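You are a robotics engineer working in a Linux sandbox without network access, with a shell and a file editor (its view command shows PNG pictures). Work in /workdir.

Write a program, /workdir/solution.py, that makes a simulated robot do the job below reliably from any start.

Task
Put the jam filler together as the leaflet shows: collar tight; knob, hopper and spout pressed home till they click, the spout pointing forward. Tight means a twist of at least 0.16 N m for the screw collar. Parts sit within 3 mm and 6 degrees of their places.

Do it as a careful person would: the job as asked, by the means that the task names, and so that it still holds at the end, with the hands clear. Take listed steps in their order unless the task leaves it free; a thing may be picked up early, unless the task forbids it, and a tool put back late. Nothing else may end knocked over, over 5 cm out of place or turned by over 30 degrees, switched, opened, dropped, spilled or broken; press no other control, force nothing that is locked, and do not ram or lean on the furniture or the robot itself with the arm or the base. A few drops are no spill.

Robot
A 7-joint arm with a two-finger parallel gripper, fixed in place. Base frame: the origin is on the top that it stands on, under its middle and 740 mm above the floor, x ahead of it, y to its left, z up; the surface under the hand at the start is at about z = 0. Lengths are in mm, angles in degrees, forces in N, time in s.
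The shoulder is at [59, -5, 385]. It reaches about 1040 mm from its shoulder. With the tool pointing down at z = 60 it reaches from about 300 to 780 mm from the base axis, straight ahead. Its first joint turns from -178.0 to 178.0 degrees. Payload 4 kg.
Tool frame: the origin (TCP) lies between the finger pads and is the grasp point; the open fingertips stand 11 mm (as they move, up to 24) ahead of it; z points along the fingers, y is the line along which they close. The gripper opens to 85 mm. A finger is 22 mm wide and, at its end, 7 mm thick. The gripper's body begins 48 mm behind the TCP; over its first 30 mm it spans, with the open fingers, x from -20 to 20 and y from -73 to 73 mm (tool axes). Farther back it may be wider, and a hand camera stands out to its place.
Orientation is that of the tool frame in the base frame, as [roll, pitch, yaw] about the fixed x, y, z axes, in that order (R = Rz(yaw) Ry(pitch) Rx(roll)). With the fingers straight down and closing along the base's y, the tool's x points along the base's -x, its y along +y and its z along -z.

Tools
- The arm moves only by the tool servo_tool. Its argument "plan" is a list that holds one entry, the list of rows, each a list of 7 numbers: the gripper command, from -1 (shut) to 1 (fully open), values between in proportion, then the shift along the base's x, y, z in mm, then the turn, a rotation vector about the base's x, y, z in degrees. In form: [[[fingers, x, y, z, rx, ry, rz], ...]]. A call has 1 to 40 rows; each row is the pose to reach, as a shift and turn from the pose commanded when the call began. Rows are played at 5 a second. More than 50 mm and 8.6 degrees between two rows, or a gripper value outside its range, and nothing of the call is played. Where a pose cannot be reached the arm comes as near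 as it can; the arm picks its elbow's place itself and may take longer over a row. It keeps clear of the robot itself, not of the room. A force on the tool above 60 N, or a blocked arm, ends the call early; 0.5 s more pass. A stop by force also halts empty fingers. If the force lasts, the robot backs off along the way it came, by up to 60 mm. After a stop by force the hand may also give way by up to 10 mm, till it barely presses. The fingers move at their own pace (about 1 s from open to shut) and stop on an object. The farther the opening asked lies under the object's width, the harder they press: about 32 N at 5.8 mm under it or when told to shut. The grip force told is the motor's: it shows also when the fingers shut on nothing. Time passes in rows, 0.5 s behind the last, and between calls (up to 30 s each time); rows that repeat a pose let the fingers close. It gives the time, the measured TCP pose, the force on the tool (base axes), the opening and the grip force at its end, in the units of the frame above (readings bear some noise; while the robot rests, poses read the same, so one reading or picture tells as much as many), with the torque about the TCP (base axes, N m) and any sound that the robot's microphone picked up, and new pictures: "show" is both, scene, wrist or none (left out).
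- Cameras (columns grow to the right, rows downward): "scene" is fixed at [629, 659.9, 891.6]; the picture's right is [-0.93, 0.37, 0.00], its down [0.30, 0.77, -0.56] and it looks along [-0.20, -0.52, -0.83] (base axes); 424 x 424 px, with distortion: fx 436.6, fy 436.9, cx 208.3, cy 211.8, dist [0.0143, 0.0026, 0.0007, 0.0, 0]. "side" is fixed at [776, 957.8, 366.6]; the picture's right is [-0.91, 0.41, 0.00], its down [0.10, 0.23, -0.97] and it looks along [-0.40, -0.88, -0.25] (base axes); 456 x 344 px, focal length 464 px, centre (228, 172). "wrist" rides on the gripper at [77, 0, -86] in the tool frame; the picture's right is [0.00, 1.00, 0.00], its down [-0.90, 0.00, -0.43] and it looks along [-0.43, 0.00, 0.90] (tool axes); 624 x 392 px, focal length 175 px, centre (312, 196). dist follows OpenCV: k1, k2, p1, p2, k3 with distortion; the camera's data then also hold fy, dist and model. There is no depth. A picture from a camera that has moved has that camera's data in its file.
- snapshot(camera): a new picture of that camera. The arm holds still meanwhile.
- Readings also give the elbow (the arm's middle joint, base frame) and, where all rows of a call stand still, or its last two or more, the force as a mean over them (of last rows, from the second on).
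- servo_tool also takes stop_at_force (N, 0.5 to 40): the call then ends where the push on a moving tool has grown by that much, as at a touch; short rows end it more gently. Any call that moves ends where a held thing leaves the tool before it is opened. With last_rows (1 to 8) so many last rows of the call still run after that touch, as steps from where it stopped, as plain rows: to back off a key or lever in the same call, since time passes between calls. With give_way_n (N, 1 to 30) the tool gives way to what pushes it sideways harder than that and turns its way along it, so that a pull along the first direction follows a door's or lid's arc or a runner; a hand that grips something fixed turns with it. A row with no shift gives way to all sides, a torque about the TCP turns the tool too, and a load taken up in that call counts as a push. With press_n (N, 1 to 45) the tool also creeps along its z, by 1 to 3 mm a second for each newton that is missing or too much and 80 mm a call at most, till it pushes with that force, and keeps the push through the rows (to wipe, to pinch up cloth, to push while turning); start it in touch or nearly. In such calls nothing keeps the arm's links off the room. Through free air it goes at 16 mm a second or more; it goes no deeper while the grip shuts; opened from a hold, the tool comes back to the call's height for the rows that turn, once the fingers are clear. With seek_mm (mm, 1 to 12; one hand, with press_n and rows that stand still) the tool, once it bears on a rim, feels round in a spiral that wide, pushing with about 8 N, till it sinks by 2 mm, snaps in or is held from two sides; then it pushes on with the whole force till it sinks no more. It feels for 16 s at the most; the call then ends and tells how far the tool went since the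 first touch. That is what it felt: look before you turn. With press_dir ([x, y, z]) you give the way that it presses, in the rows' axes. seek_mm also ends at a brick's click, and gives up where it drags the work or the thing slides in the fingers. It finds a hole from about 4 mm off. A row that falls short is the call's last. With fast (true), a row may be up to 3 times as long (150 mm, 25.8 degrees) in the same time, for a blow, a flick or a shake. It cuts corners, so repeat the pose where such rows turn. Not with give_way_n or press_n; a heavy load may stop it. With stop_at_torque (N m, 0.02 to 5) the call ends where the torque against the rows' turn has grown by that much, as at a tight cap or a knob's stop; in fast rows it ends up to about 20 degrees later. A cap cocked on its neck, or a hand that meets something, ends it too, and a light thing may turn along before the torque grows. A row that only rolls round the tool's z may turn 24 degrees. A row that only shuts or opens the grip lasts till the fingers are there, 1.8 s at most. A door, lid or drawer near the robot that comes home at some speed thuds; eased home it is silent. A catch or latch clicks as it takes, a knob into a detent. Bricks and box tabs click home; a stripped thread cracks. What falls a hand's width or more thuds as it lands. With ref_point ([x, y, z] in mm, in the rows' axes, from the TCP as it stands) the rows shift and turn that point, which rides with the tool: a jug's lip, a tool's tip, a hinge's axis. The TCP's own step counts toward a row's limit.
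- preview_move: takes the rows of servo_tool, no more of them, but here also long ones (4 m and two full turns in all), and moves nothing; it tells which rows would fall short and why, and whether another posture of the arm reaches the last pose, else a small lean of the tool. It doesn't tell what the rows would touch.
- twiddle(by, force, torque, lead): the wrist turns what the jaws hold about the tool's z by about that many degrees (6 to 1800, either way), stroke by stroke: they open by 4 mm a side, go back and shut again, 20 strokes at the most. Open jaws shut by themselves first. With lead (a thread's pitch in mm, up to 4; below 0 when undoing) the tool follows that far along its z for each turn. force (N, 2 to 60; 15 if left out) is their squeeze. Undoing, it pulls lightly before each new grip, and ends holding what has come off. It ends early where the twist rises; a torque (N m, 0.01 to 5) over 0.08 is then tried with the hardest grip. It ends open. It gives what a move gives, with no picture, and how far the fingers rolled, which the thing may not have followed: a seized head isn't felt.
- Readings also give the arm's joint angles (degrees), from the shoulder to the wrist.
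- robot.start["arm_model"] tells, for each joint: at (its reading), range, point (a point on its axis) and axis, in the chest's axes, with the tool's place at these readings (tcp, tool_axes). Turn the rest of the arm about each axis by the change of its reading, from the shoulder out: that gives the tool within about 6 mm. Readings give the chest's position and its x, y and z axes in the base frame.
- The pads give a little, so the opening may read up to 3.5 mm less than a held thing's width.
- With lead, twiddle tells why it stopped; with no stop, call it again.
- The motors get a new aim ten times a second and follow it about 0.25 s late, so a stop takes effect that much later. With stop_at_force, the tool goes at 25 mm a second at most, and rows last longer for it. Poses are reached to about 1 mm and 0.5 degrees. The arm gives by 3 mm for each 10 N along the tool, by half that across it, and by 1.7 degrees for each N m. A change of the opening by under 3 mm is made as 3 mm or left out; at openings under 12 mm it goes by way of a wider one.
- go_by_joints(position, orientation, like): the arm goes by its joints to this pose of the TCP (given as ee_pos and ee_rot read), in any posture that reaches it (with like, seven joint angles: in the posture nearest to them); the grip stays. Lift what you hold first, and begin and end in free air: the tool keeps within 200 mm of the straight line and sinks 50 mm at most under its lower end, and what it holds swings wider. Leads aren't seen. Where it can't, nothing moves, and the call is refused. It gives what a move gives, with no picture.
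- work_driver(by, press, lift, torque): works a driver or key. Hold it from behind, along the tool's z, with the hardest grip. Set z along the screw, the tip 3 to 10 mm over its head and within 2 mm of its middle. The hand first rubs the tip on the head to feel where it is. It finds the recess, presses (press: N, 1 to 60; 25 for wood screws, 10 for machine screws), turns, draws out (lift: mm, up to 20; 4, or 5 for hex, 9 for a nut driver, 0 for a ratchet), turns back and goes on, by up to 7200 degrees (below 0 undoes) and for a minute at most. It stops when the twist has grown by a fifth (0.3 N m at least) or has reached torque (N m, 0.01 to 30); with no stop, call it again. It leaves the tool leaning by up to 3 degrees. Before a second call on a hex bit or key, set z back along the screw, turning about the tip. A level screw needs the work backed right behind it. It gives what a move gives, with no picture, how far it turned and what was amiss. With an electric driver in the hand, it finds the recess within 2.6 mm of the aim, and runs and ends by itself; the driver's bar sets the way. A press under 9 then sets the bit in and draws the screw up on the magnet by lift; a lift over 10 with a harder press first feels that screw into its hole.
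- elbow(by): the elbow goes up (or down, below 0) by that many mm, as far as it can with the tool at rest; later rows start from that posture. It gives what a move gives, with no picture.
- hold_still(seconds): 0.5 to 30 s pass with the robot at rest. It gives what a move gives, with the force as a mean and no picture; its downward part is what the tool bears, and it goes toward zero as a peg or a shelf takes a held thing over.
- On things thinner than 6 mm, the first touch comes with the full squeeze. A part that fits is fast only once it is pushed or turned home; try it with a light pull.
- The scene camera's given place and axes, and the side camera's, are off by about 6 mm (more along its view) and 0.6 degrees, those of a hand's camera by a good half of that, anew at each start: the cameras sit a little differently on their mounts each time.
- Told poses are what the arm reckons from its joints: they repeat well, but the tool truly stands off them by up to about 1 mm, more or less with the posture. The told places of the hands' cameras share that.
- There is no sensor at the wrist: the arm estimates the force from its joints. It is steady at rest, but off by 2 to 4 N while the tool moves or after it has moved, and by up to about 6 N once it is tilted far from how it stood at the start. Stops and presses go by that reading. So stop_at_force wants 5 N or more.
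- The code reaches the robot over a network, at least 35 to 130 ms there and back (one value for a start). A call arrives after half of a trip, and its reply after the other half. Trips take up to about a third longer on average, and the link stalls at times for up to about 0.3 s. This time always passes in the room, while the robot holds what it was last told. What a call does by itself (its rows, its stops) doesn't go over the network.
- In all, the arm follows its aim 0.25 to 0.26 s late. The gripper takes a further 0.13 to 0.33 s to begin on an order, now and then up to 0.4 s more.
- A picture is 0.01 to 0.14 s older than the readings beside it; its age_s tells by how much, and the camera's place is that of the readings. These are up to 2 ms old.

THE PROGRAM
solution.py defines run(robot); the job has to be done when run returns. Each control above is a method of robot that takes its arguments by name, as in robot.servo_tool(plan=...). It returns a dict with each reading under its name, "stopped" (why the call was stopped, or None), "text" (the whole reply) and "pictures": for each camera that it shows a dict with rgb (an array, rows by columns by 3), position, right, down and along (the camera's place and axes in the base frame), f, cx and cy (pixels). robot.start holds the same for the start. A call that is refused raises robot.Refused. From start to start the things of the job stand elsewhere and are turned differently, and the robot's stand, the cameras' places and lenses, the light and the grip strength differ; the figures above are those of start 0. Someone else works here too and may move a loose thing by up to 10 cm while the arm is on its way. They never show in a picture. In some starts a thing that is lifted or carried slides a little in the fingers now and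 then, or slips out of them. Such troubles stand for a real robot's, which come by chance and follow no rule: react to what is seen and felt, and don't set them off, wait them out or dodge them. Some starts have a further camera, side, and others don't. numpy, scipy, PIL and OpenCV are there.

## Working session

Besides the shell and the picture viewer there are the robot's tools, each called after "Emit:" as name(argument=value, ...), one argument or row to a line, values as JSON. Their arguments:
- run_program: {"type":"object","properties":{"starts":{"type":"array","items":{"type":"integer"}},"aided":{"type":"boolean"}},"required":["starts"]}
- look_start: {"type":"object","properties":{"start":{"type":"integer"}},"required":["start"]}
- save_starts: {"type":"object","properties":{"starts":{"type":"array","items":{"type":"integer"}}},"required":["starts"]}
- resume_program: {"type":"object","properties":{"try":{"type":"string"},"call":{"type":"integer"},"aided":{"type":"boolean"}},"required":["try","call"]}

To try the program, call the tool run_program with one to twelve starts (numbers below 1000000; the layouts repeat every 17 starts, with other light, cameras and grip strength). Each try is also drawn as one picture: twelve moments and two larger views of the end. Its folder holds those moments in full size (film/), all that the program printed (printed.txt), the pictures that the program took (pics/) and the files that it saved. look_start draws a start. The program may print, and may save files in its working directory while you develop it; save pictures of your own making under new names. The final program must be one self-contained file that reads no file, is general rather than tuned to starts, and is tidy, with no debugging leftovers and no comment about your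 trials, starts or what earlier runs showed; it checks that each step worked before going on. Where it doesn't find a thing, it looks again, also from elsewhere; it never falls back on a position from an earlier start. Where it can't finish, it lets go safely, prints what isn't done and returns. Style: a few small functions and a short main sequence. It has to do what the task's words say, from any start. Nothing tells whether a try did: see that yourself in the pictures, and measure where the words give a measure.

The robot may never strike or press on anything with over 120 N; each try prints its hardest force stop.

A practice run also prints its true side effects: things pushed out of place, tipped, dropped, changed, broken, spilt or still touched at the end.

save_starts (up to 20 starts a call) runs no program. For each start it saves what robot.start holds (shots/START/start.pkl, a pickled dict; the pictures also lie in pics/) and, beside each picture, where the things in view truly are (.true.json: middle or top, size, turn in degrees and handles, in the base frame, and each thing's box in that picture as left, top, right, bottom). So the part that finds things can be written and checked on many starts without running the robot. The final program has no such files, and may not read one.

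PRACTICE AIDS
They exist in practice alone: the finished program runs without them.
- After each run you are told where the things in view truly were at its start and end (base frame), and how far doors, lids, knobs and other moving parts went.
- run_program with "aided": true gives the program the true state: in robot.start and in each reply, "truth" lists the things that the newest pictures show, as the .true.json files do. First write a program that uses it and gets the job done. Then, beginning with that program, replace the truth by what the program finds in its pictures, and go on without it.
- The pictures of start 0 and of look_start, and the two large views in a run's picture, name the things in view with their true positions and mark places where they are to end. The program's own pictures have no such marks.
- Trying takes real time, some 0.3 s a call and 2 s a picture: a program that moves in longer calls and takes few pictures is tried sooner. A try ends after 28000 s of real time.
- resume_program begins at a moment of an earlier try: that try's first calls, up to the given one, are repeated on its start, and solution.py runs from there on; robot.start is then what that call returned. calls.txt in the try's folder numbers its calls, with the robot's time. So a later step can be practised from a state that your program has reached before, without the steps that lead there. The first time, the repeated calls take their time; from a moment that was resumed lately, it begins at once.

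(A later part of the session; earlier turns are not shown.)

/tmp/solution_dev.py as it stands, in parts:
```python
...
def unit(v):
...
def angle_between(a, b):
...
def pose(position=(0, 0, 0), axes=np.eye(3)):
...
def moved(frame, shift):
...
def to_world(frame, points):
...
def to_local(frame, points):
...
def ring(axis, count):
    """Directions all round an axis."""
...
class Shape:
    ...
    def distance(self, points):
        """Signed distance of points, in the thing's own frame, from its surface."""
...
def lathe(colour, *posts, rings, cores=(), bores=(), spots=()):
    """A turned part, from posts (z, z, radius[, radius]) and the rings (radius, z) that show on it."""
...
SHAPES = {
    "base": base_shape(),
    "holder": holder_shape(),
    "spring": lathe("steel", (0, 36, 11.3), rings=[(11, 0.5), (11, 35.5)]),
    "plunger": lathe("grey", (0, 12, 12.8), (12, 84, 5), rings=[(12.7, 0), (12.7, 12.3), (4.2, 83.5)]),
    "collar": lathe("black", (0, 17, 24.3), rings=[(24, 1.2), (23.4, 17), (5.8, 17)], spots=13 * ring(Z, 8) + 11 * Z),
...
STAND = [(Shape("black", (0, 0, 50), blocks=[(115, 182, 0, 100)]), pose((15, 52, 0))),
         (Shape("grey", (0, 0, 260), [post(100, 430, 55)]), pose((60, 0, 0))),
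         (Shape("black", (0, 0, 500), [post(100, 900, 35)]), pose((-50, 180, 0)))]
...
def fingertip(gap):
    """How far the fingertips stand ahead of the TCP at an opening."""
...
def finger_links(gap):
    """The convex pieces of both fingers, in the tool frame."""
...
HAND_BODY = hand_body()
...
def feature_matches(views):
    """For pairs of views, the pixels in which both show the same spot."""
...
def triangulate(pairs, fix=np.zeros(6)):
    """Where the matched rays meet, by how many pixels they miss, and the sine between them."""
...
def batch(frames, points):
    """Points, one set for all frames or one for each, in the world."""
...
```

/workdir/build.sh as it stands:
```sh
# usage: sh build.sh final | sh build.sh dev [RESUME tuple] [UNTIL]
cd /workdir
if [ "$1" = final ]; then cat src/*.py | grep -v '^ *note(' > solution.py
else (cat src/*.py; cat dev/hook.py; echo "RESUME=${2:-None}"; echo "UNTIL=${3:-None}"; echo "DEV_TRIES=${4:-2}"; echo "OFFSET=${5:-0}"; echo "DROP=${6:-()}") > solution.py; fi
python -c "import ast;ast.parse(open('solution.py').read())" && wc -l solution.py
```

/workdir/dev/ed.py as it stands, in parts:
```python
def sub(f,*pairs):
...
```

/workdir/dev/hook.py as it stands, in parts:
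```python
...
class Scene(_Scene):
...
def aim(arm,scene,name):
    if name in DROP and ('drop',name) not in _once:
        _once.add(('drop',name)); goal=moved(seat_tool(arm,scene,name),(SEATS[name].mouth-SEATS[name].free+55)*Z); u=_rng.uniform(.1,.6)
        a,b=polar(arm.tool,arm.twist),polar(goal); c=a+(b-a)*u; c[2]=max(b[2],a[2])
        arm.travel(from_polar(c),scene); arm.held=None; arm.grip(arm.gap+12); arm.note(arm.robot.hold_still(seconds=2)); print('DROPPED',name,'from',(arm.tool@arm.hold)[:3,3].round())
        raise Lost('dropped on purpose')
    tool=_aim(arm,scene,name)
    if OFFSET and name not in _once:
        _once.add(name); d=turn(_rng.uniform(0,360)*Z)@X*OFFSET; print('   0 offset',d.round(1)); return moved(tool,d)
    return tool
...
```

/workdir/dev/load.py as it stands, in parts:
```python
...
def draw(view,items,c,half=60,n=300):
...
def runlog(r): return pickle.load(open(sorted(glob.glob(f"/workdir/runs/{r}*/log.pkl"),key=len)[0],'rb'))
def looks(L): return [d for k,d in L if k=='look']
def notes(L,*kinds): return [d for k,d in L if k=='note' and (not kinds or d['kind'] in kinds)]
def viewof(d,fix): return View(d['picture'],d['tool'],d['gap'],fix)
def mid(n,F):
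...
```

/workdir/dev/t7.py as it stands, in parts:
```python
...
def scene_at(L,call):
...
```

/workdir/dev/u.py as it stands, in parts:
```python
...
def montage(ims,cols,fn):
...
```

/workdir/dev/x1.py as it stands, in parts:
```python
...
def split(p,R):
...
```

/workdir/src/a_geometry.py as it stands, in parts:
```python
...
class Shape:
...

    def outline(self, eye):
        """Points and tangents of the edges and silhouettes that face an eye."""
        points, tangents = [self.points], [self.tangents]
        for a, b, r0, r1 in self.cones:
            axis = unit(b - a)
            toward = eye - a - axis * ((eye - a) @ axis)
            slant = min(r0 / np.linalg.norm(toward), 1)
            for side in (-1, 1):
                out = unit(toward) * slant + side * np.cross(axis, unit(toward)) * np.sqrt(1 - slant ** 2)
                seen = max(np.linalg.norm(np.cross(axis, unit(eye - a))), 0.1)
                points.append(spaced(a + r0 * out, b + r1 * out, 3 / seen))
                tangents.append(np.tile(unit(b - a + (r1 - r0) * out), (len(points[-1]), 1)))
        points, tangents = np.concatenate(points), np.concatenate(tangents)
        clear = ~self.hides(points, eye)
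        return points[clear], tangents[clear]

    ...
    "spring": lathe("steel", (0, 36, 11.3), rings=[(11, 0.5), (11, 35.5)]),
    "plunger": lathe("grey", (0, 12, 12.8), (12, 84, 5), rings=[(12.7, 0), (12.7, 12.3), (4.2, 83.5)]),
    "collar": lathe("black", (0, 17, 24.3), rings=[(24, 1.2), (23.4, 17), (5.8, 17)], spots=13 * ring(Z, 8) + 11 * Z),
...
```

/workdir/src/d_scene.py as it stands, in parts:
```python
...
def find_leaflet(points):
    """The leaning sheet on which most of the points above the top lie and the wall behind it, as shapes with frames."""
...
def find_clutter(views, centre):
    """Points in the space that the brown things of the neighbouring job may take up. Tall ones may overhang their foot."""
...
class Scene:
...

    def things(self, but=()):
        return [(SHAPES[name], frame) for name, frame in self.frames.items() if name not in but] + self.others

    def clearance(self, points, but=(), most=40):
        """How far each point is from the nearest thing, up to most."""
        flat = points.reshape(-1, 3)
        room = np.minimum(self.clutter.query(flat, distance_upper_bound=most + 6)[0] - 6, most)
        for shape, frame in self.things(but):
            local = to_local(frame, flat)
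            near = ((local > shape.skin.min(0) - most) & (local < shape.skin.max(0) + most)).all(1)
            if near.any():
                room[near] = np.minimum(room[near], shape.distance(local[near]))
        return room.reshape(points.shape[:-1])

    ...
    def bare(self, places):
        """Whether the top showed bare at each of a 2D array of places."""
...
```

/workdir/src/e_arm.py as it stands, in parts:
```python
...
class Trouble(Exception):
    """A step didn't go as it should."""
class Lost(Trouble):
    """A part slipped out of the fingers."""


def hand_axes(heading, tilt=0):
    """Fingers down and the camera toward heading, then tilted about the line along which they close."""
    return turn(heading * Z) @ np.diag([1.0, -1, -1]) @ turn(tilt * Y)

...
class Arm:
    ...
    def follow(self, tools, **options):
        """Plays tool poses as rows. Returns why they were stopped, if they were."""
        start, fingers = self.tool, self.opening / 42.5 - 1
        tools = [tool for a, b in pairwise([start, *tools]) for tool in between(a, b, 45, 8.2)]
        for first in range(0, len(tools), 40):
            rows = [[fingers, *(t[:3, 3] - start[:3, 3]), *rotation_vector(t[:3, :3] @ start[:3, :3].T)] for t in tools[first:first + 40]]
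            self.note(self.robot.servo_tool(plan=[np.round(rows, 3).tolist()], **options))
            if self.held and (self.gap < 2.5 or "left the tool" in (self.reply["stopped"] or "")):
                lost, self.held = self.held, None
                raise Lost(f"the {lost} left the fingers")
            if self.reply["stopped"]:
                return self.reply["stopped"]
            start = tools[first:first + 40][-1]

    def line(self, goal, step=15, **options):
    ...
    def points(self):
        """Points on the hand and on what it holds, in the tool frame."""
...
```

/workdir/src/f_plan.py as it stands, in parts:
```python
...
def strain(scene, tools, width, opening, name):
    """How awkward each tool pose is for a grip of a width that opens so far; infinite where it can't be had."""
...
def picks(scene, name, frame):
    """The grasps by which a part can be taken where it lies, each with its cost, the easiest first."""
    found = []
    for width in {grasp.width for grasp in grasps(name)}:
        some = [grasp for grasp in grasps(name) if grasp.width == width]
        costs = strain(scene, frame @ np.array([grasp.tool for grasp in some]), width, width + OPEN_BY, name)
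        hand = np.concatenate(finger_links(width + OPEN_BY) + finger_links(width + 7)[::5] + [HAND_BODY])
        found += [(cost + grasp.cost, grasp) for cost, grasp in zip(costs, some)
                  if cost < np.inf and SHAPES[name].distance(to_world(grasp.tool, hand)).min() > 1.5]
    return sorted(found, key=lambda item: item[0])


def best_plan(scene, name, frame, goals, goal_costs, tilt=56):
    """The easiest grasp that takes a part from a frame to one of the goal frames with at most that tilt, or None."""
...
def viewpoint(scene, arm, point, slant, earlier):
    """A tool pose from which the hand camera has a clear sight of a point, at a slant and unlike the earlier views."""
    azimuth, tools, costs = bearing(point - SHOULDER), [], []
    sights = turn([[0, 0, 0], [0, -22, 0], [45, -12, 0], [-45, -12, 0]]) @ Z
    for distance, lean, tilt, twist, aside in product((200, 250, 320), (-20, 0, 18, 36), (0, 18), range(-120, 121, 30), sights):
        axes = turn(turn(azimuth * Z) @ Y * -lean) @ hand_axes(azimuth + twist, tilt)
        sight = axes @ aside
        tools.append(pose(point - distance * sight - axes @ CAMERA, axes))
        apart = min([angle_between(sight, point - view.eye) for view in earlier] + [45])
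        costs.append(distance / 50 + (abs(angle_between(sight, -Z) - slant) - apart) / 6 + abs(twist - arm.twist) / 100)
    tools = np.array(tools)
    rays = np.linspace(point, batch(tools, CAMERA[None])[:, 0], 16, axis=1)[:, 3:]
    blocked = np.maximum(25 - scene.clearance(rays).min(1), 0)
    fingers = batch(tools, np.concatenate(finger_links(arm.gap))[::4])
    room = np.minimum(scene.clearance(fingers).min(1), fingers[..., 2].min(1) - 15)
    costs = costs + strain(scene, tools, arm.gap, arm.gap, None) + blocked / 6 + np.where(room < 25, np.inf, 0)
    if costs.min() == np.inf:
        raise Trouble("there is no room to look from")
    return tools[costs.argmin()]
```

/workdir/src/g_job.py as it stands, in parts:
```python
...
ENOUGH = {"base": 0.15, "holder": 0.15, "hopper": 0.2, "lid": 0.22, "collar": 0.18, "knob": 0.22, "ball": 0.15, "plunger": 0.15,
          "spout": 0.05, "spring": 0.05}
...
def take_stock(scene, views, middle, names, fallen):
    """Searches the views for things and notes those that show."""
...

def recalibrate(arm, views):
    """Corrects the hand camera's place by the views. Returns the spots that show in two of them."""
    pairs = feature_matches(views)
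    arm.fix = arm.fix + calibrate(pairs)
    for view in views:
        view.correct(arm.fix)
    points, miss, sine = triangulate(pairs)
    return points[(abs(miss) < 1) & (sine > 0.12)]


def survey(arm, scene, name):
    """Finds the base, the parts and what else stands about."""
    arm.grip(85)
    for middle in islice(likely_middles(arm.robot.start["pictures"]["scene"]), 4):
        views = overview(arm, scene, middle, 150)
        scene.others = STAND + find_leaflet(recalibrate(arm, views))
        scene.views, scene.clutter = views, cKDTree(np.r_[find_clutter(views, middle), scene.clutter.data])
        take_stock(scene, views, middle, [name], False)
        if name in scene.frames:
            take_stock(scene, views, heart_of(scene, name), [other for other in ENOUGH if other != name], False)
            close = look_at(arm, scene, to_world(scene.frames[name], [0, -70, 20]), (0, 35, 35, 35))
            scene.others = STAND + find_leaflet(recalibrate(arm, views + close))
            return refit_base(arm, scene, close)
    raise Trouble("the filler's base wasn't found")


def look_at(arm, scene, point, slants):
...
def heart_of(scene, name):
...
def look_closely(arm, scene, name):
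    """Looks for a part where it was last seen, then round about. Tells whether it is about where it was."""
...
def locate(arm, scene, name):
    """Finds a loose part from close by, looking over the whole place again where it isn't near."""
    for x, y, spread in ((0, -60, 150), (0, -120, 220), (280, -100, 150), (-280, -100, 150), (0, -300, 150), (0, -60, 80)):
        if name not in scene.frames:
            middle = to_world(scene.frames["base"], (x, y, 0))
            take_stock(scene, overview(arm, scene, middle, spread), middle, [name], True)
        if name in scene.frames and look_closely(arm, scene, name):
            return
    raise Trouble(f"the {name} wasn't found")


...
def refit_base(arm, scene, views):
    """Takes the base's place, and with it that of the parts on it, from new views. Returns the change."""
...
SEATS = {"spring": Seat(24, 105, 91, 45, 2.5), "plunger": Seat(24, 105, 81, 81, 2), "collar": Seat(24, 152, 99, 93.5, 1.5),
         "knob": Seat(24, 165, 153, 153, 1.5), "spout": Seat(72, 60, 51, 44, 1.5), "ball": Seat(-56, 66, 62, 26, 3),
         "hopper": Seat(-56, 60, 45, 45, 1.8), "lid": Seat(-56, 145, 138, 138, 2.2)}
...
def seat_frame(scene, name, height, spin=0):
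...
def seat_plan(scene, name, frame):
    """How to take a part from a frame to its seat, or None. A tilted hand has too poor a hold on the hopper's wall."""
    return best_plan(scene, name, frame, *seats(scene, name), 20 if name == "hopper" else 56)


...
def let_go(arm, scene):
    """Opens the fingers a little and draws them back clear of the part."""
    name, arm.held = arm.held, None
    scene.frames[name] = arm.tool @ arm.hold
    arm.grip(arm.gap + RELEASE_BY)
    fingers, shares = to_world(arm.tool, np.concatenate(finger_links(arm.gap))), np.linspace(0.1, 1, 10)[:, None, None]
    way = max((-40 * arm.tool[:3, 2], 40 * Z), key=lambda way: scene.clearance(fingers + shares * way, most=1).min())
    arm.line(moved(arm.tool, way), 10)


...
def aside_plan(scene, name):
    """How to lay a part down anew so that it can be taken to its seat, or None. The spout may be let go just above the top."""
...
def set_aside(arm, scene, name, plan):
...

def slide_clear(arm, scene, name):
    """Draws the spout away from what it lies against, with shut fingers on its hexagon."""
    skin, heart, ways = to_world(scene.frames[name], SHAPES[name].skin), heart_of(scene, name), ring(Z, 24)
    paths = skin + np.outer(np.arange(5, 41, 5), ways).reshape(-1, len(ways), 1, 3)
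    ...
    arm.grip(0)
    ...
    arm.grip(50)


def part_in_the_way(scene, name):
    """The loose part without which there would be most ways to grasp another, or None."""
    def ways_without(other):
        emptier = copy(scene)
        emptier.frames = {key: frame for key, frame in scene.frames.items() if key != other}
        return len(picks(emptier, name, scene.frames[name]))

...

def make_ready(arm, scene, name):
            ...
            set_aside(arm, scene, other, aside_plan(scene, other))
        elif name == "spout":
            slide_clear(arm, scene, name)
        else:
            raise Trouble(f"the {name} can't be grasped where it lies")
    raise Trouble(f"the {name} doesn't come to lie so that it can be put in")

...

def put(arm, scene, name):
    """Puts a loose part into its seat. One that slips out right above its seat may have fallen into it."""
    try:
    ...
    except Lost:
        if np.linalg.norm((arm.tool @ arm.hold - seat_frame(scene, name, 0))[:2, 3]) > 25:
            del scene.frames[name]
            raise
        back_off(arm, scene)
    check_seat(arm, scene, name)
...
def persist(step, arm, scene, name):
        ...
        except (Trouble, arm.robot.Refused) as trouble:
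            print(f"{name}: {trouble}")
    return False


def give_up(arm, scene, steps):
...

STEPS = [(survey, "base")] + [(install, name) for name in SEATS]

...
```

```bash
cd /workdir && cp -r src /tmp/src_before_shadow && python dev/t25.py 027_start0 027_start20 027_start13 025_start6 025_start10 > /tmp/before.txt & 
cd /workdir && sleep 8 && python - <<'E'
exec(open('/workdir/dev/ed.py').read())
sub('a_','''lathe("grey", (0, 12, 12.8), (12, 84, 5), rings=[(12.7, 0), (12.7, 12.3), (4.2, 83.5)])''',
 '''lathe("grey", (0, 15, 12.9), (15, 84, 5), rings=[(12.2, 0.5), (12.7, 15), (4.2, 83.5)])''',
 '''    def outline(self, eye):
        """Points and tangents''','''    def clearance(self, frame, points, most):
        """How near to the thing, at a frame, each point comes on its way down from above, up to most."""
        skin, room = to_world(frame, self.skin), np.full(len(points), float(most))
        near = ((points[:, :2] > skin.min(0)[:2] - most).all(1) & (points < skin.max(0) + most).all(1)).nonzero()[0]
        for level in {0, *(round(to_world(frame, cone[0])[2]) for cone in self.cones)}:
            passing = np.maximum(points[near], [-np.inf, -np.inf, level])
            room[near] = np.minimum(room[near], self.distance(to_local(frame, passing)))
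        return room

    def outline(self, eye):
        """Points and tangents''')
sub('d_','''        """How far each point is from the nearest thing, up to most."""''','''        """How far each point, and its way down from above, is from the nearest thing, up to most."""''',
'''        room = np.minimum(self.clutter.query(flat, distance_upper_bound=most + 6)[0] - 6, most)
        for shape, frame in self.things(but):
            local = to_local(frame, flat)
            near = ((local > shape.skin.min(0) - most) & (local < shape.skin.max(0) + most)).all(1)
            if near.any():
                room[near] = np.minimum(room[near], shape.distance(local[near]))
        return room.reshape(points.shape[:-1])''','''        room = np.minimum(self.clutter.query(flat, distance_upper_bound=most + 6)[0] - 6, most)
        for shape, frame in self.things(but):
            room = np.minimum(room, shape.clearance(frame, flat, most))
        return room.reshape(points.shape[:-1])''')
sub('f_','''SHAPES[name].distance(to_world(grasp.tool, hand)).min() > 1.5]''','''SHAPES[name].clearance(frame, to_world(frame @ grasp.tool, hand), 2).min() > 1.5]''',
'''    fingers = batch(tools, np.concatenate(finger_links(arm.gap))[::4])
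    room = np.minimum(scene.clearance(fingers).min(1), fingers[..., 2].min(1) - 15)''','''    hands = batch(tools, np.r_[np.concatenate(finger_links(arm.gap))[::4], HAND_BODY])
    room = np.minimum(scene.clearance(hands).min(1), hands[..., 2].min(1) - 15)''')
sub('g_','''    fingers, shares = to_world(arm.tool, np.concatenate(finger_links(arm.gap))), np.linspace(0.1, 1, 10)[:, None, None]
    way = max((-40 * arm.tool[:3, 2], 40 * Z), key=lambda way: scene.clearance(fingers + shares * way, most=1).min())
    arm.line(moved(arm.tool, way), 10)''','''    fingers, shares = to_world(arm.tool, np.concatenate(finger_links(arm.gap))), np.linspace(0.1, 1, 10)[:, None, None]
    paths = fingers - shares * 40 * arm.tool[:3, 2], fingers + shares * 40 * Z
    back, up = (min(1, *(shape.distance(to_local(frame, path)).min() for shape, frame in scene.things())) for path in paths)
    arm.line(moved(arm.tool, -40 * arm.tool[:3, 2] if back >= up else 40 * Z), 10)''',
'''        scene.others = STAND + find_leaflet(recalibrate(arm, views))
        scene.views, scene.clutter = views, cKDTree(np.r_[find_clutter(views, middle), scene.clutter.data])
        take_stock(scene, views, middle, [name], False)
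        if name in scene.frames:
            take_stock(scene, views, heart_of(scene, name), [other for other in ENOUGH if other != name], False)
            close = look_at(arm, scene, to_world(scene.frames[name], [0, -70, 20]), (0, 35, 35, 35))
            scene.others = STAND + find_leaflet(recalibrate(arm, views + close))
            return refit_base(arm, scene, close)''','''        map_obstacles(arm, scene, views, middle)
        take_stock(scene, views, middle, [name], False)
        if name in scene.frames:
            scene.views, middle = views, heart_of(scene, name)
            scene.clutter = cKDTree(find_clutter(views, middle))
            take_stock(scene, views, middle, [other for other in ENOUGH if other != name], False)
            close = look_at(arm, scene, to_world(scene.frames[name], [0, -70, 20]), (0, 35, 35, 35))
            map_obstacles(arm, scene, views + close, middle)
            return refit_base(arm, scene, close)''',
'''def recalibrate(arm, views):
    """Corrects the hand camera's place by the views. Returns the spots that show in two of them."""''','''def map_obstacles(arm, scene, views, middle):
    """Corrects the hand camera's place by the views, and takes from them what the hand has to keep clear of."""''',
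'''    return points[(abs(miss) < 1) & (sine > 0.12)]''','''    scene.others = STAND + find_leaflet(points[(abs(miss) < 1) & (sine > 0.12)])
    scene.clutter = cKDTree(find_clutter(views, middle))''',
'''        if name in scene.frames and look_closely(arm, scene, name):
            return
    raise Trouble(f"the {name} wasn't found")''','''        if any(name in scene.frames and look_closely(arm, scene, name) for _ in range(3)):
            return
    raise Trouble(f"the {name} wasn't found")''',
'''        if np.linalg.norm((arm.tool @ arm.hold - seat_frame(scene, name, 0))[:2, 3]) > 25:
            del scene.frames[name]
            raise
''','''        if np.linalg.norm((arm.tool @ arm.hold - seat_frame(scene, name, 0))[:2, 3]) > 25:
            raise
''')
sub('e_','''                lost, self.held = self.held, None
''','''                lost, self.held = self.held, None
''')
E
cat dev/ed.py; grep -n "Lost" src/*.py
```

```text
def sub(f,*pairs):
    p=f'/workdir/src/{f}'; import glob; p=glob.glob(p+'*')[0]; s=open(p).read()
    for a,b in zip(pairs[::2],pairs[1::2]):
        if isinstance(a,tuple):
            i=s.index(a[0]); j=s.index(a[1],i) if a[1] else len(s); s=s[:i]+b+s[j:]
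        else:
            assert s.count(a)==1,(s.count(a),a); s=s.replace(a,b)
    open(p,'w').write(s)
src/e_arm.py:9:class Lost(Trouble):
src/e_arm.py:119:                raise Lost(f"the {lost} left the fingers")
src/g_job.py:468:    except Lost:
```

```bash
cd /workdir && python - <<'E'
exec(open('/workdir/dev/ed.py').read())
sub('e_','''    """A part slipped out of the fingers."""
''','''    """A part slipped out of the fingers."""

    def __init__(self, part):
        super().__init__(f"the {part} left the fingers")
        self.part = part
''','''raise Lost(f"the {lost} left the fingers")''','''raise Lost(lost)''',
'''stopped or 'out of reach\'''','''stopped or 'blocked or out of reach\'''')
sub('g_','''One that slips out right above its seat may have fallen into it.''','''One that slips out is looked for right below, which may be in its seat.''',
'''    except Lost:
        if np.linalg.norm((arm.tool @ arm.hold - seat_frame(scene, name, 0))[:2, 3]) > 25:
''','''    except Lost as loss:
        frame = arm.tool @ arm.hold
        scene.frames[loss.part] = moved(frame, -to_world(frame, SHAPES[loss.part].skin)[:, 2].min() * Z)
        if np.linalg.norm((frame - seat_frame(scene, name, 0))[:2, 3]) > 25:
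''')
s=open('dev/hook.py').read().replace("raise Lost('dropped on purpose')","raise Lost(name)"); open('dev/hook.py','w').write(s)
E
wait; cat /tmp/before.txt; time python dev/t25.py 027_start0 027_start20 027_start13 025_start6 025_start10; cat /tmp/before.txt
```

```text
027_start0 spr 6 plu 3 col 7 kno 4 spo None spot [  14. -333.] bal 5 hop 3 lid 3
027_start20 spr 4 plu 5 col 9 kno 6 spo None spot [192.  29.] bal 6 hop 3 lid 3
027_start13 spr 4 plu 3 col 8 kno 3 spo None spot [ -66. -228.] bal 5 hop 3 lid 3
025_start6 spr 4 plu 6 col 8 kno 4 spo 17 spot [172. 100.] bal 5 hop 3 lid 3
027_start0 spr 6 plu 3 col 7 kno 4 spo None spot [  14. -333.] bal 5 hop 3 lid 3
027_start20 spr 4 plu 5 col 9 kno 6 spo None spot [192.  29.] bal 6 hop 3 lid 3
027_start13 spr 4 plu 3 col 8 kno 3 spo None spot [ -66. -228.] bal 5 hop 3 lid 3
025_start6 spr 4 plu 6 col 8 kno 4 spo 17 spot [172. 100.] bal 5 hop 3 lid 3
025_start10 spr 3 plu 3 col 8 kno 3 spo 21 spot [ 106. -219.] bal 10 hop None lid 4
027_start0 spr 6 plu 3 col 7 kno 4 spo None spot [  14. -333.] bal 5 hop 3 lid 3
027_start20 spr 4 plu 5 col 9 kno 6 spo None spot [192.  29.] bal 6 hop 3 lid 3
027_start13 spr 4 plu 3 col 8 kno 3 spo None spot [ -66. -228.] bal 5 hop 3 lid 3
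025_start6 spr 4 plu 6 col 8 kno 4 spo 17 spot [172. 100.] bal 5 hop 3 lid 3
025_start10 spr 3 plu 3 col 8 kno 3 spo 21 spot [ 106. -219.] bal 10 hop None lid 4
real	0m56.528s
user	1m3.979s
sys	0m1.068s
```

```bash
cd /workdir && export OMP_NUM_THREADS=1 OPENBLAS_NUM_THREADS=1 && (timeout 560 python dev/t19.py "range(0,17,2)" > /tmp/a.txt & timeout 560 python dev/t19.py "range(1,17,2)" > /tmp/b.txt; wait); cat /tmp/a.txt /tmp/b.txt
```

```text
0: SEAT cost 22.9 rank 7.0 w23 tip [ 0. 22.] tilts 28,52 cam up spin 0 2s
2: SEAT cost 14.5 rank 3.6 w23 tip [-3.6 22.3] tilts 36,52 cam down spin 0 2s
4: SEAT cost 20.5 rank 7.6 w23 tip [-1.2 24.1] tilts 25,52 cam down spin 15 0s
6: SEAT cost 14.7 rank 3.6 w23 tip [-3.6 22.3] tilts 33,52 cam down spin 0 1s
8: SEAT cost 14.2 rank 3.2 w23 tip [-0.9 18.8] tilts 50,37 cam up spin 0 2s
10: SEAT cost 15.5 rank 5.6 w23 tip [-2.4 23.2] tilts 31,52 cam up spin 0 1s
12: aside cost 31.3 rank 7.2 w20 tip [-1.3 19.6] tilts 15,27 cam up spin -15 (direct None); SEAT cost 12.3 rank 1.6 w23 tip [-4.8 21.3] tilts 38,52 cam up spin 0 28s
14: aside cost 29.1 rank 3.0 w23 tip [-4.5 22. ] tilts 13,7 cam up spin -36 (direct None); SEAT cost 18.1 rank 4.8 w23 tip [ 0. 20.] tilts 53,37 cam up spin 0 26s
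16: SEAT cost 20.8 rank 6.6 w23 tip [ 0. 22.] tilts 40,45 cam up spin 0 0s
1: SEAT cost 14.5 rank 3.2 w20 tip [-3.1 22.3] tilts 32,52 cam down spin 0 2s
3: aside cost 47.8 rank 6.2 w23 tip [-2.9 25.8] tilts 3,19 cam up spin 135 (direct None); SEAT cost 16.3 rank 4.6 w23 tip [-1.1 20.9] tilts 45,45 cam down spin 0 24s
5: aside cost 27.9 rank 2.5 w14 tip [-5.8  3. ] tilts 8,8 cam up spin 238 (direct None); SEAT cost 20.1 rank 4.8 w23 tip [ 0. 20.] tilts 53,37 cam down spin 30 39s
7: SEAT cost 16.7 rank 5.4 w23 tip [-1.2 21.1] tilts 35,52 cam up spin 0 1s
9: NONE None 25s
11: SEAT cost 15.3 rank 4.2 w23 tip [ 0. 20.] tilts 54,30 cam down spin 0 1s
13: NONE hopper 28s
15: aside cost 31.6 rank 2.4 w20 tip [-3.6 18.3] tilts 26,32 cam up spin -15 (direct None); SEAT cost 12.1 rank 1.8 w23 tip [-3.7 20.2] tilts 53,38 cam up spin 0 31s
```

```bash
cd /workdir && export OMP_NUM_THREADS=1 && python - <<'E'
exec(open('/workdir/dev/t7.py').read().split("if __name__")[0])
L=runlog('027_start20'); fix=[d for k,d in L if k=='state'][0]['fix']
last=None
for k,d in L:
    if k=='move' and 236<=d['call']<=244: print(d['call'],d['reply']['ee_pos'],d['reply']['ee_rot'],d['reply']['ft_force'],d['reply']['stopped'],d['kw'])
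    if k=='look' and 170<d['call']<300 and d['truth']['spout']!=last: last=d['truth']['spout']; print('   ',d['call'],last)
ims=[]
for d in looks(L):
    if d['call'] in (172,174,176,244,246,248): ims.append(draw(viewof(d,fix),[],np.array([280.,-410,20]),90,400))
montage(ims,3,'dev/m.png')
sc=scene_at(L,176)
t=time.time(); p=aside_plan(sc,'spout'); print(p and (p.cost,p.grasp.width,p.grasp.cost),time.time()-t, part_in_the_way(sc,'spout'))
P=picks(sc,'spout',sc.frames['spout']); print(len(P),[(round(c),g.width) for c,g in P[:20]])
print(to_local(sc.frames['base'],heart_of(sc,'spout')),(np.linalg.inv(sc.frames['base'])@sc.frames['spout']).round(2))
E
```

```text
    172 {'name': 'spout', 'centre': [318.0, -440.0, 12.0], 'size': [20.0, 76.0, 58.0], 'yaw': -91.0, 'tilt': 109, 'foot_top_z': [-7.0, 30.0]}
237 [375.9, -302.6, 133.4] [-169.7, 17.1, -30.4] [-0.8, 0.2, -0.2] None {}
238 [291.5, -435.2, 88.2] [-179.9, 0.2, -41.6] [0.6, -0.1, 0.5] None {}
239 [291.3, -435.4, 48.7] [179.9, -0.1, -41.6] [0.3, 0.6, 2.9] stopped in row 16: the force on the tool changed by as much as was asked; the commanded pose now lies on the row's line, as far along as the tool got {'stop_at_force': 6}
240 [255.1, -451.1, 32.1] [179.9, -0.2, -41.6] [1.9, 0.5, 0.5] None {'press_n': 9, 'press_dir': [0, 0, -1]}
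241 [255.6, -451.0, 73.4] [179.8, -0.2, -41.6] [-0.1, -0.4, -2.0] None {}
242 [255.8, -451.1, 72.7] [179.9, -0.2, -41.6] [-0.4, -1.4, -0.9] None {}
243 [193.1, -405.3, 128.8] [179.9, -0.1, -36.6] [0.7, 0.1, 2.5] None {}
    244 {'name': 'spout', 'centre': [321.0, -441.0, 12.0], 'size': [20.0, 76.0, 58.0], 'yaw': -91.0, 'tilt': 108, 'foot_top_z': [-7.0, 30.0]}
    291 {'name': 'spout', 'centre': [112.0, -411.0, 7.0], 'size': [20.0, 76.0, 58.0], 'yaw': -126.0, 'tilt': 90, 'foot_top_z': [-7.0, 22.0]}
None 30.270020246505737 None
0 []
[34.17 81.24 12.86] [[ 0.02  1.    0.08 32.27]
 [ 0.31 -0.08  0.95 57.59]
 [ 0.95  0.01 -0.31 20.71]
 [ 0.    0.    0.    1.  ]]
```

View /workdir/dev/m.png

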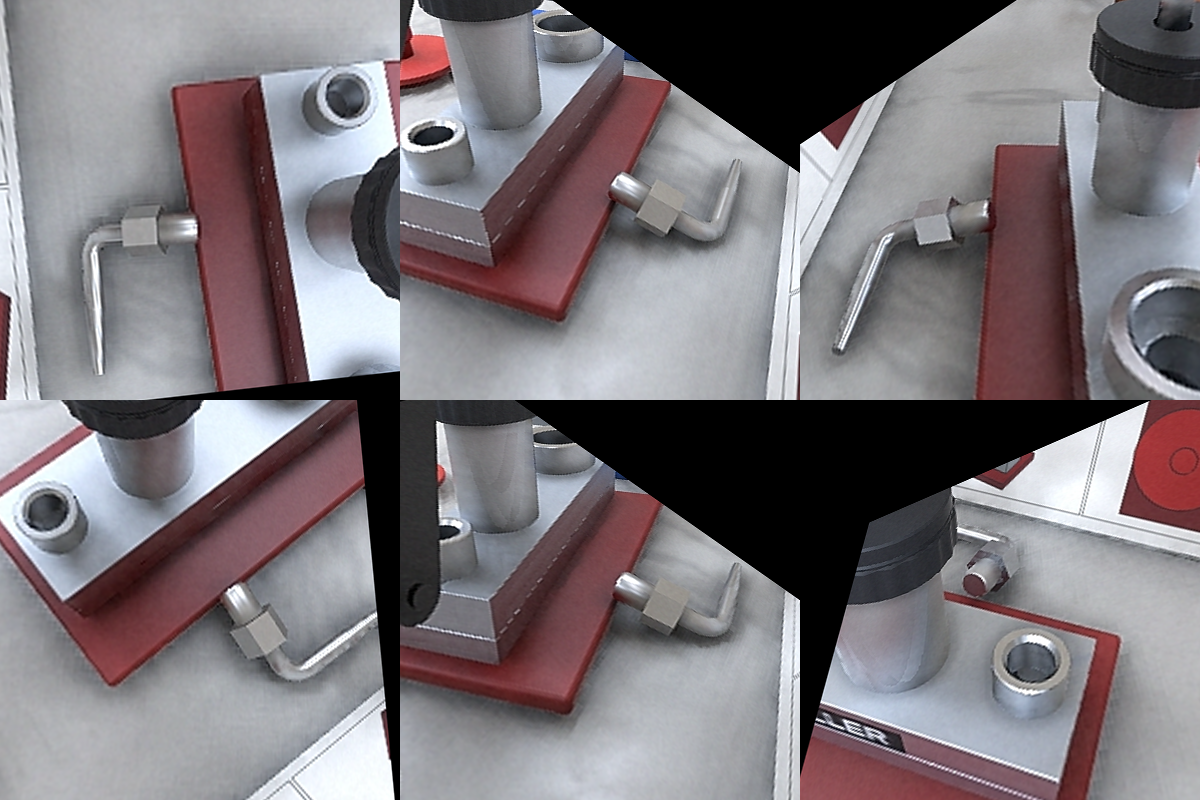

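```bash
cd /workdir && grep -A3 " slide spout" runs/*/trace.txt | cut -c1-170; python - <<'E'
exec(open('/workdir/dev/t7.py').read().split("if __name__")[0])
for r in ('024_start9',):
    L=runlog(r); fix=[d for k,d in L if k=='state'][0]['fix']
    ims=[]
    for n in notes(L,'slide'):
        c=n['call']; last=None
        for k,d in L:
            if k=='move' and c<=d['call']<=c+8: print(d['call'],d['reply']['ee_pos'],d['reply']['ee_rot'],d['reply']['ft_force'],(d['reply']['stopped'] or '')[:30],d['kw'])
            if k=='look' and c-3<d['call']<c+16 and d['truth']['spout']!=last: last=d['truth']['spout']; print('   ',d['call'],last)
        lk=[d for d in looks(L) if d['call']<=c][-3:]+[d for d in looks(L) if d['call']>c][:3]
        ims+=[draw(viewof(d,fix),[],mid('spout',n['frames']['spout']),90,300) for d in lk]
    montage(ims[:12],6,'dev/m.png')
E
```

```text
runs/024_start12/trace.txt:229 649s slide spout 0.00  [-0.90773669 -0.41954035  0.        ]
runs/024_start12/trace.txt-241 690s close spout 0.28 err [-3.8  1.4  0.4] tilt 83/81 yaw -5.6 
runs/024_start12/trace.txt-247 720s close spout 0.27 err [-2.6  1.4  0.2] tilt 82/81 yaw -14.3 
runs/024_start12/trace.txt-247 736s aside spout 27.90  width 14 rank 5.0 z 0.4
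--
runs/027_start20/trace.txt:236 1007s slide spout 0.00  [-0.90773669 -0.41954035  0.        ]
runs/027_start20/trace.txt-248 1054s close spout 0.15 err [ 0.3  0.5 -0.1] tilt 108/108 yaw 1.3 
runs/027_start20/trace.txt-254 1076s close spout 0.16 err [0.3 0.6 0.1] tilt 108/108 yaw 4.1 
runs/027_start20/trace.txt-254 1086s aside spout 37.74  width 14 rank 2.5 z 4.5Traceback (most recent call last):
  File "<stdin>", line 12, in <module>
  File "/workdir/dev/u.py", line 9, in montage
    w=max(i.size[0] for i in ims);h=max(i.size[1] for i in ims)
ValueError: max() iterable argument is empty
```

View /workdir/dev/m.png

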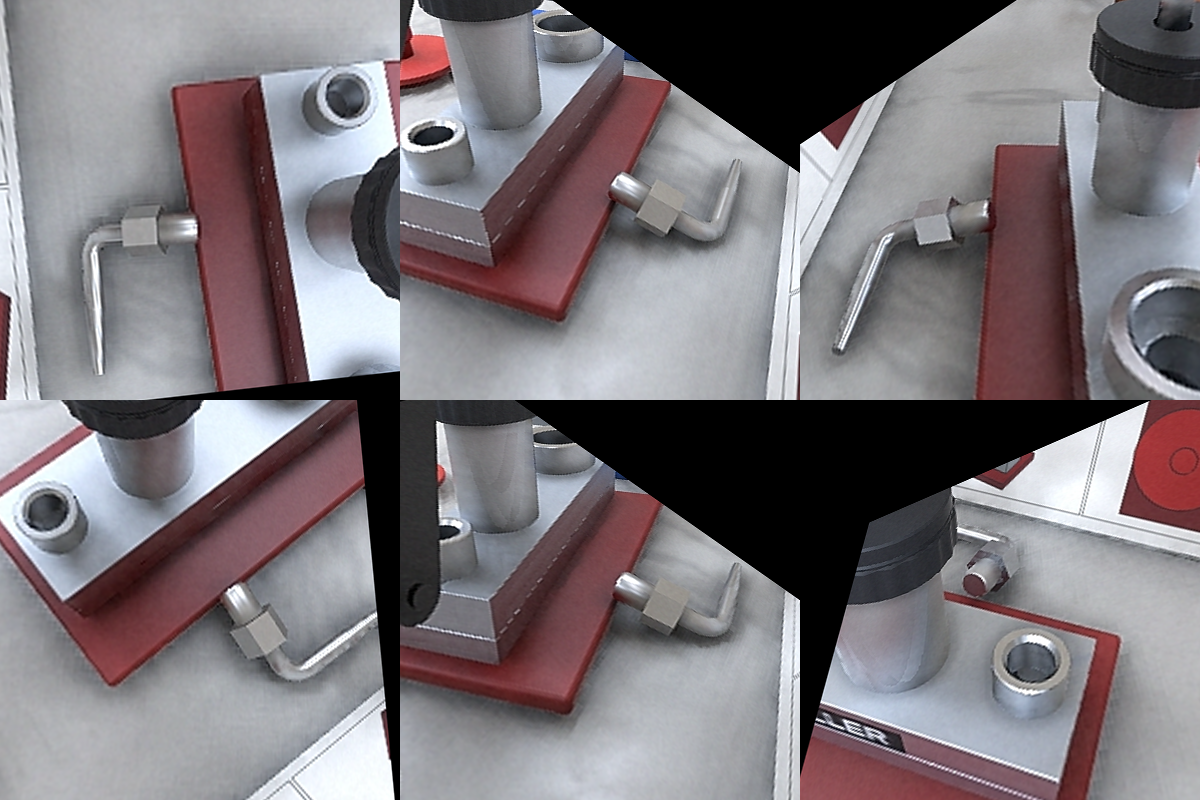

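```bash
cd /workdir && python - <<'E'
exec(open('/workdir/dev/ed.py').read())
sub('e_','''    """A part slipped out of the fingers."""

    def __init__(self, part):
        super().__init__(f"the {part} left the fingers")
        self.part = part
''','''    """A part slipped out of the fingers. It is told with the frame right below, where it may have landed."""

    def __init__(self, part, frame):
        super().__init__(f"the {part} left the fingers")
        self.part, self.frame = part, moved(frame, -to_world(frame, SHAPES[part].skin)[:, 2].min() * Z)
''','''raise Lost(lost)''','''raise Lost(lost, self.tool @ self.hold)''')
sub('g_','''One that slips out is looked for right below, which may be in its seat.''','''One that slips out right above its seat may have fallen into it.''',
'''        frame = arm.tool @ arm.hold
        scene.frames[loss.part] = moved(frame, -to_world(frame, SHAPES[loss.part].skin)[:, 2].min() * Z)
        if np.linalg.norm((frame - seat_frame(scene, name, 0))[:2, 3]) > 25:
''','''        if np.linalg.norm((loss.frame - seat_frame(scene, name, 0))[:2, 3]) > 25:
''',
'''            print(f"{name}: {trouble}")
''','''            print(f"{name}: {trouble}")
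            if isinstance(trouble, Lost):
                scene.frames[trouble.part] = trouble.frame
''',
'''    """How to take a part from a frame to its seat, or None. A tilted hand has too poor a hold on the hopper's wall."""
    return best_plan(scene, name,''','''    """How to take a part from a frame to its seat when its turn has come, or None. The hopper needs an upright hand."""
    earlier = set(list(SEATS)[:list(SEATS).index(name)]) - scene.fitted
    later = scene.changed({**scene.frames, **{part: seat_frame(scene, part, SEATS[part].end) for part in earlier}})
    return best_plan(later, name,''',
('def slide_clear(','def part_in_the_way'),'''def push_clear(arm, scene, name):
    """Pushes a part toward more room, from the side and with shut fingers."""
    shape, frame, heart = SHAPES[name], scene.frames[name], heart_of(scene, name)
    ways, fingers = ring(Z, 24), np.concatenate(finger_links(0))
    paths = to_world(frame, shape.skin) + np.outer(np.arange(10, 51, 10), ways).reshape(-1, len(ways), 1, 3)
    gains = (np.minimum(scene.clearance(paths + 2 * Z, [name], 3).min((0, 2)), 0) + 20 * scene.bare(paths[-1]).mean(1)
             + scene.clearance(heart + 50 * ways[:, None] + np.outer((15, 100), Z), [name], 100).mean(1) / 2)
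    options = list(product(range(len(ways)), (20, 30, 45, 60), (-6, 0), range(0, 360, 30), (-15, 0, 15)))
    starts = np.array([pose(heart - back * ways[i] + rise * Z, hand_axes(heading, tilt)) @ pose(-fingertip(0) * Z)
                       for i, back, rise, heading, tilt in options])
    strokes = np.array([(back + 35) * ways[i] for i, back, *_ in options])
    costs = np.array([back / 10 - gains[i] for i, back, *_ in options])
    costs[shape.clearance(frame, batch(starts, fingers).reshape(-1, 3), 4).reshape(len(starts), -1).min(1) < 4] = np.inf
    for share in np.linspace(0, 1, 6):
        tools = starts[costs < np.inf]
        tools[:, :3, 3] += share * strokes[costs < np.inf]
        costs[costs < np.inf] += strain(scene, tools, 0, 0, name) / 6
    if costs.min() == np.inf:
        raise Trouble(f"the {name} can't be got at where it lies")
    start, stroke = starts[costs.argmin()], strokes[costs.argmin()]
    note("push", name, start, costs.min(), text=f"{stroke.round()} {options[costs.argmin()]}")
    arm.grip(0)
    arm.travel(moved(start, (shape.size + 10) * Z), scene)
    if not arm.line(start, 6, stop_at_force=8):
        arm.line(moved(start, stroke), 4, stop_at_force=8)
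        scene.frames[name] = moved(frame, 45 * unit(stroke))
        arm.line(moved(arm.tool, -4 * unit(stroke)))
    arm.line(moved(arm.tool, (shape.size + 10) * Z))
    arm.grip(50)


''',
'''        emptier = copy(scene)
        emptier.frames = {key: frame for key, frame in scene.frames.items() if key != other}
''','''        emptier = scene.changed({key: frame for key, frame in scene.frames.items() if key != other})
''',
'''        elif name == "spout":
            slide_clear(arm, scene, name)
        else:
            raise Trouble(f"the {name} can't be grasped where it lies")
''','''        else:
            push_clear(arm, scene, name)
''',
'''def put(arm, scene, name):''','''def lay_out(arm, scene, name):
    """Lays a part down anew while the barrel is still bare, if it couldn't be taken to its seat the way that it lies."""
    locate(arm, scene, name)
    if not seat_plan(scene, name, scene.frames[name]) and (plan := aside_plan(scene, name)) and plan.cost < 35:
        set_aside(arm, scene, name, plan)


def put(arm, scene, name):''',
'''STEPS = [(survey, "base")] + ''','''STEPS = [(survey, "base"), (lay_out, "spout")] + ''')
sub('d_','''    def things(self, but=()):''','''    def changed(self, frames):
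        """The scene as it would be with the job's things at other frames."""
        scene = copy(self)
        scene.frames = frames
        return scene

    def things(self, but=()):''')
s=open('dev/hook.py').read().replace("raise Lost(name)","raise Lost(name,arm.tool@arm.hold)"); open('dev/hook.py','w').write(s)
E
cat > dev/t27.py <<'E'
# early / late spout plans and pushes from logged close frames
exec(open('/workdir/dev/t7.py').read().split("if __name__")[0])
def desc(sc,p):
    if not p: return 'None'
    F=sc.frames['spout']; g=p.grasp; tip=to_world(g.tool,[0,0,fingertip(g.width)])
    return f"cost {p.cost:.1f} rank {g.cost:.1f} w{g.width} tip {tip[[0,2]].round(1)} tilts {angle_between((F@g.tool)[:3,2],-Z):.0f},{angle_between((p.goal@g.tool)[:3,2],-Z):.0f}"
class FakeArm:
    tool=np.eye(4)
    def grip(s,*a): pass
    def travel(s,*a): pass
    def line(s,*a,**k): pass
def note(k,n,F,v,text=''): print('     ',k,F[:3,3].round(),round(v,1),text)
for r in sys.argv[1:]:
    L=runlog(r); st=[d for k,d in L if k=='state'][0]; V=[viewof(d,st['fix']) for d in looks(L)[:11]]
    sc=Scene(); sc.views=V[:7]; sc.frames=dict(st['frames']); P,miss,sine=triangulate(feature_matches(V)); sc.others=STAND+find_leaflet(P[(abs(miss)<1)&(sine>.12)])
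    sc.clutter=cKDTree(find_clutter(V,st['frames']['base'][:3,3]))
    sc.frames['spout']=[d for d in notes(L,'close') if d['name']=='spout'][0]['frame']
    t=time.time(); d=seat_plan(sc,'spout',sc.frames['spout'])
    print(r,'direct',desc(sc,d),flush=True)
    if d: continue
    print('   early',desc(sc,aside_plan(sc,'spout')),round(time.time()-t),flush=True)
    for n in list(SEATS)[:4]: sc.frames[n]=seat_frame(sc,n,SEATS[n].end); sc.fitted.add(n)
    print('   late',desc(sc,aside_plan(sc,'spout')),flush=True)
    t=time.time()
    try: push_clear(FakeArm(),sc,'spout'); print('   pushed in',round(time.time()-t),'then',desc(sc,aside_plan(sc,'spout')),flush=True)
    except Trouble as e: print('  ',e)
E
export OMP_NUM_THREADS=1 OPENBLAS_NUM_THREADS=1; (timeout 570 python dev/t27.py 027_start20 024_start9 024_start12 027_start0 > /tmp/a.txt 2>&1 & timeout 570 python dev/t27.py 027_start22 027_start13 025_start14 024_start15 > /tmp/b.txt 2>&1; wait); cat /tmp/a.txt /tmp/b.txt
```

```text
027_start20 direct None
   early cost 31.4 rank 3.2 w14 tip [-4.3  4.2] tilts 3,17 26
   late None
      push [ 263. -425.   37.] -45.0 [ 61. -22.   0.] (14, 30, 0, 210, 0)
   pushed in 6 then cost 35.1 rank 4.2 w14 tip [-4.3  1.2] tilts 3,17
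024_start9 direct None
   early cost 29.4 rank 4.0 w14 tip [-2.6  3. ] tilts 21,23 23
   late cost 32.7 rank 4.0 w14 tip [-2.6  3. ] tilts 21,23
      push [ 732. -139.   34.] -42.1 [37. 53.  0.] (19, 30, 0, 90, -15)
   pushed in 6 then cost 21.2 rank 1.2 w23 tip [-5.9 21.2] tilts 14,8
024_start12 direct None
   early None 25
   late None
      push [184. 763.  35.] -48.7 [-89.  33.   0.] (2, 60, 0, 90, 15)
   pushed in 2 then cost 30.3 rank 8.0 w8 tip [-1.7 54. ] tilts 29,23
027_start0 direct None
   early cost 22.5 rank 2.5 w14 tip [-5.8  3. ] tilts 8,8 34
   late cost 22.5 rank 2.5 w14 tip [-5.8  3. ] tilts 8,8
      push [595. 288.  36.] -50.7 [50. 42.  0.] (18, 30, 0, 330, 0)
   pushed in 8 then cost 21.7 rank 1.4 w23 tip [-5.8 20.4] tilts 9,15
027_start22 direct None
   early cost 26.6 rank 1.2 w23 tip [-5.9 21.2] tilts 10,8 38
   late cost 27.6 rank 1.2 w23 tip [-5.9 21.2] tilts 10,8
      push [679.  42.  34.] -53.7 [-59. -27.   0.] (5, 30, 0, 30, 0)
   pushed in 13 then cost 26.2 rank 2.5 w14 tip [-5.8  3. ] tilts 4,8
027_start13 direct None
   early None 28
   late None
   the spout can't be got at where it lies
025_start14 direct None
   early cost 26.3 rank 1.4 w23 tip [-5.9 24.2] tilts 22,10 29
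   late cost 26.3 rank 1.4 w23 tip [-5.9 24.2] tilts 22,10
      push [161. 563.  36.] -59.1 [-64. -11.   0.] (4, 30, 0, 90, 0)
   pushed in 11 then cost 23.0 rank 0.8 w23 tip [-5.9 21.2] tilts 22,10
024_start15 direct None
   early cost 25.1 rank 3.6 w23 tip [-4.5 25.6] tilts 10,10 33
   late cost 27.3 rank 3.6 w23 tip [-4.5 25.6] tilts 10,10
      push [ 675. -420.   31.] -45.0 [-61.  22.   0.] (2, 30, 0, 330, 15)
   pushed in 3 then cost 25.7 rank 2.5 w14 tip [-6.  3.] tilts 18,7
```

```bash
cd /workdir && sh build.sh dev None None 10
```

```text
1672 solution.py
```

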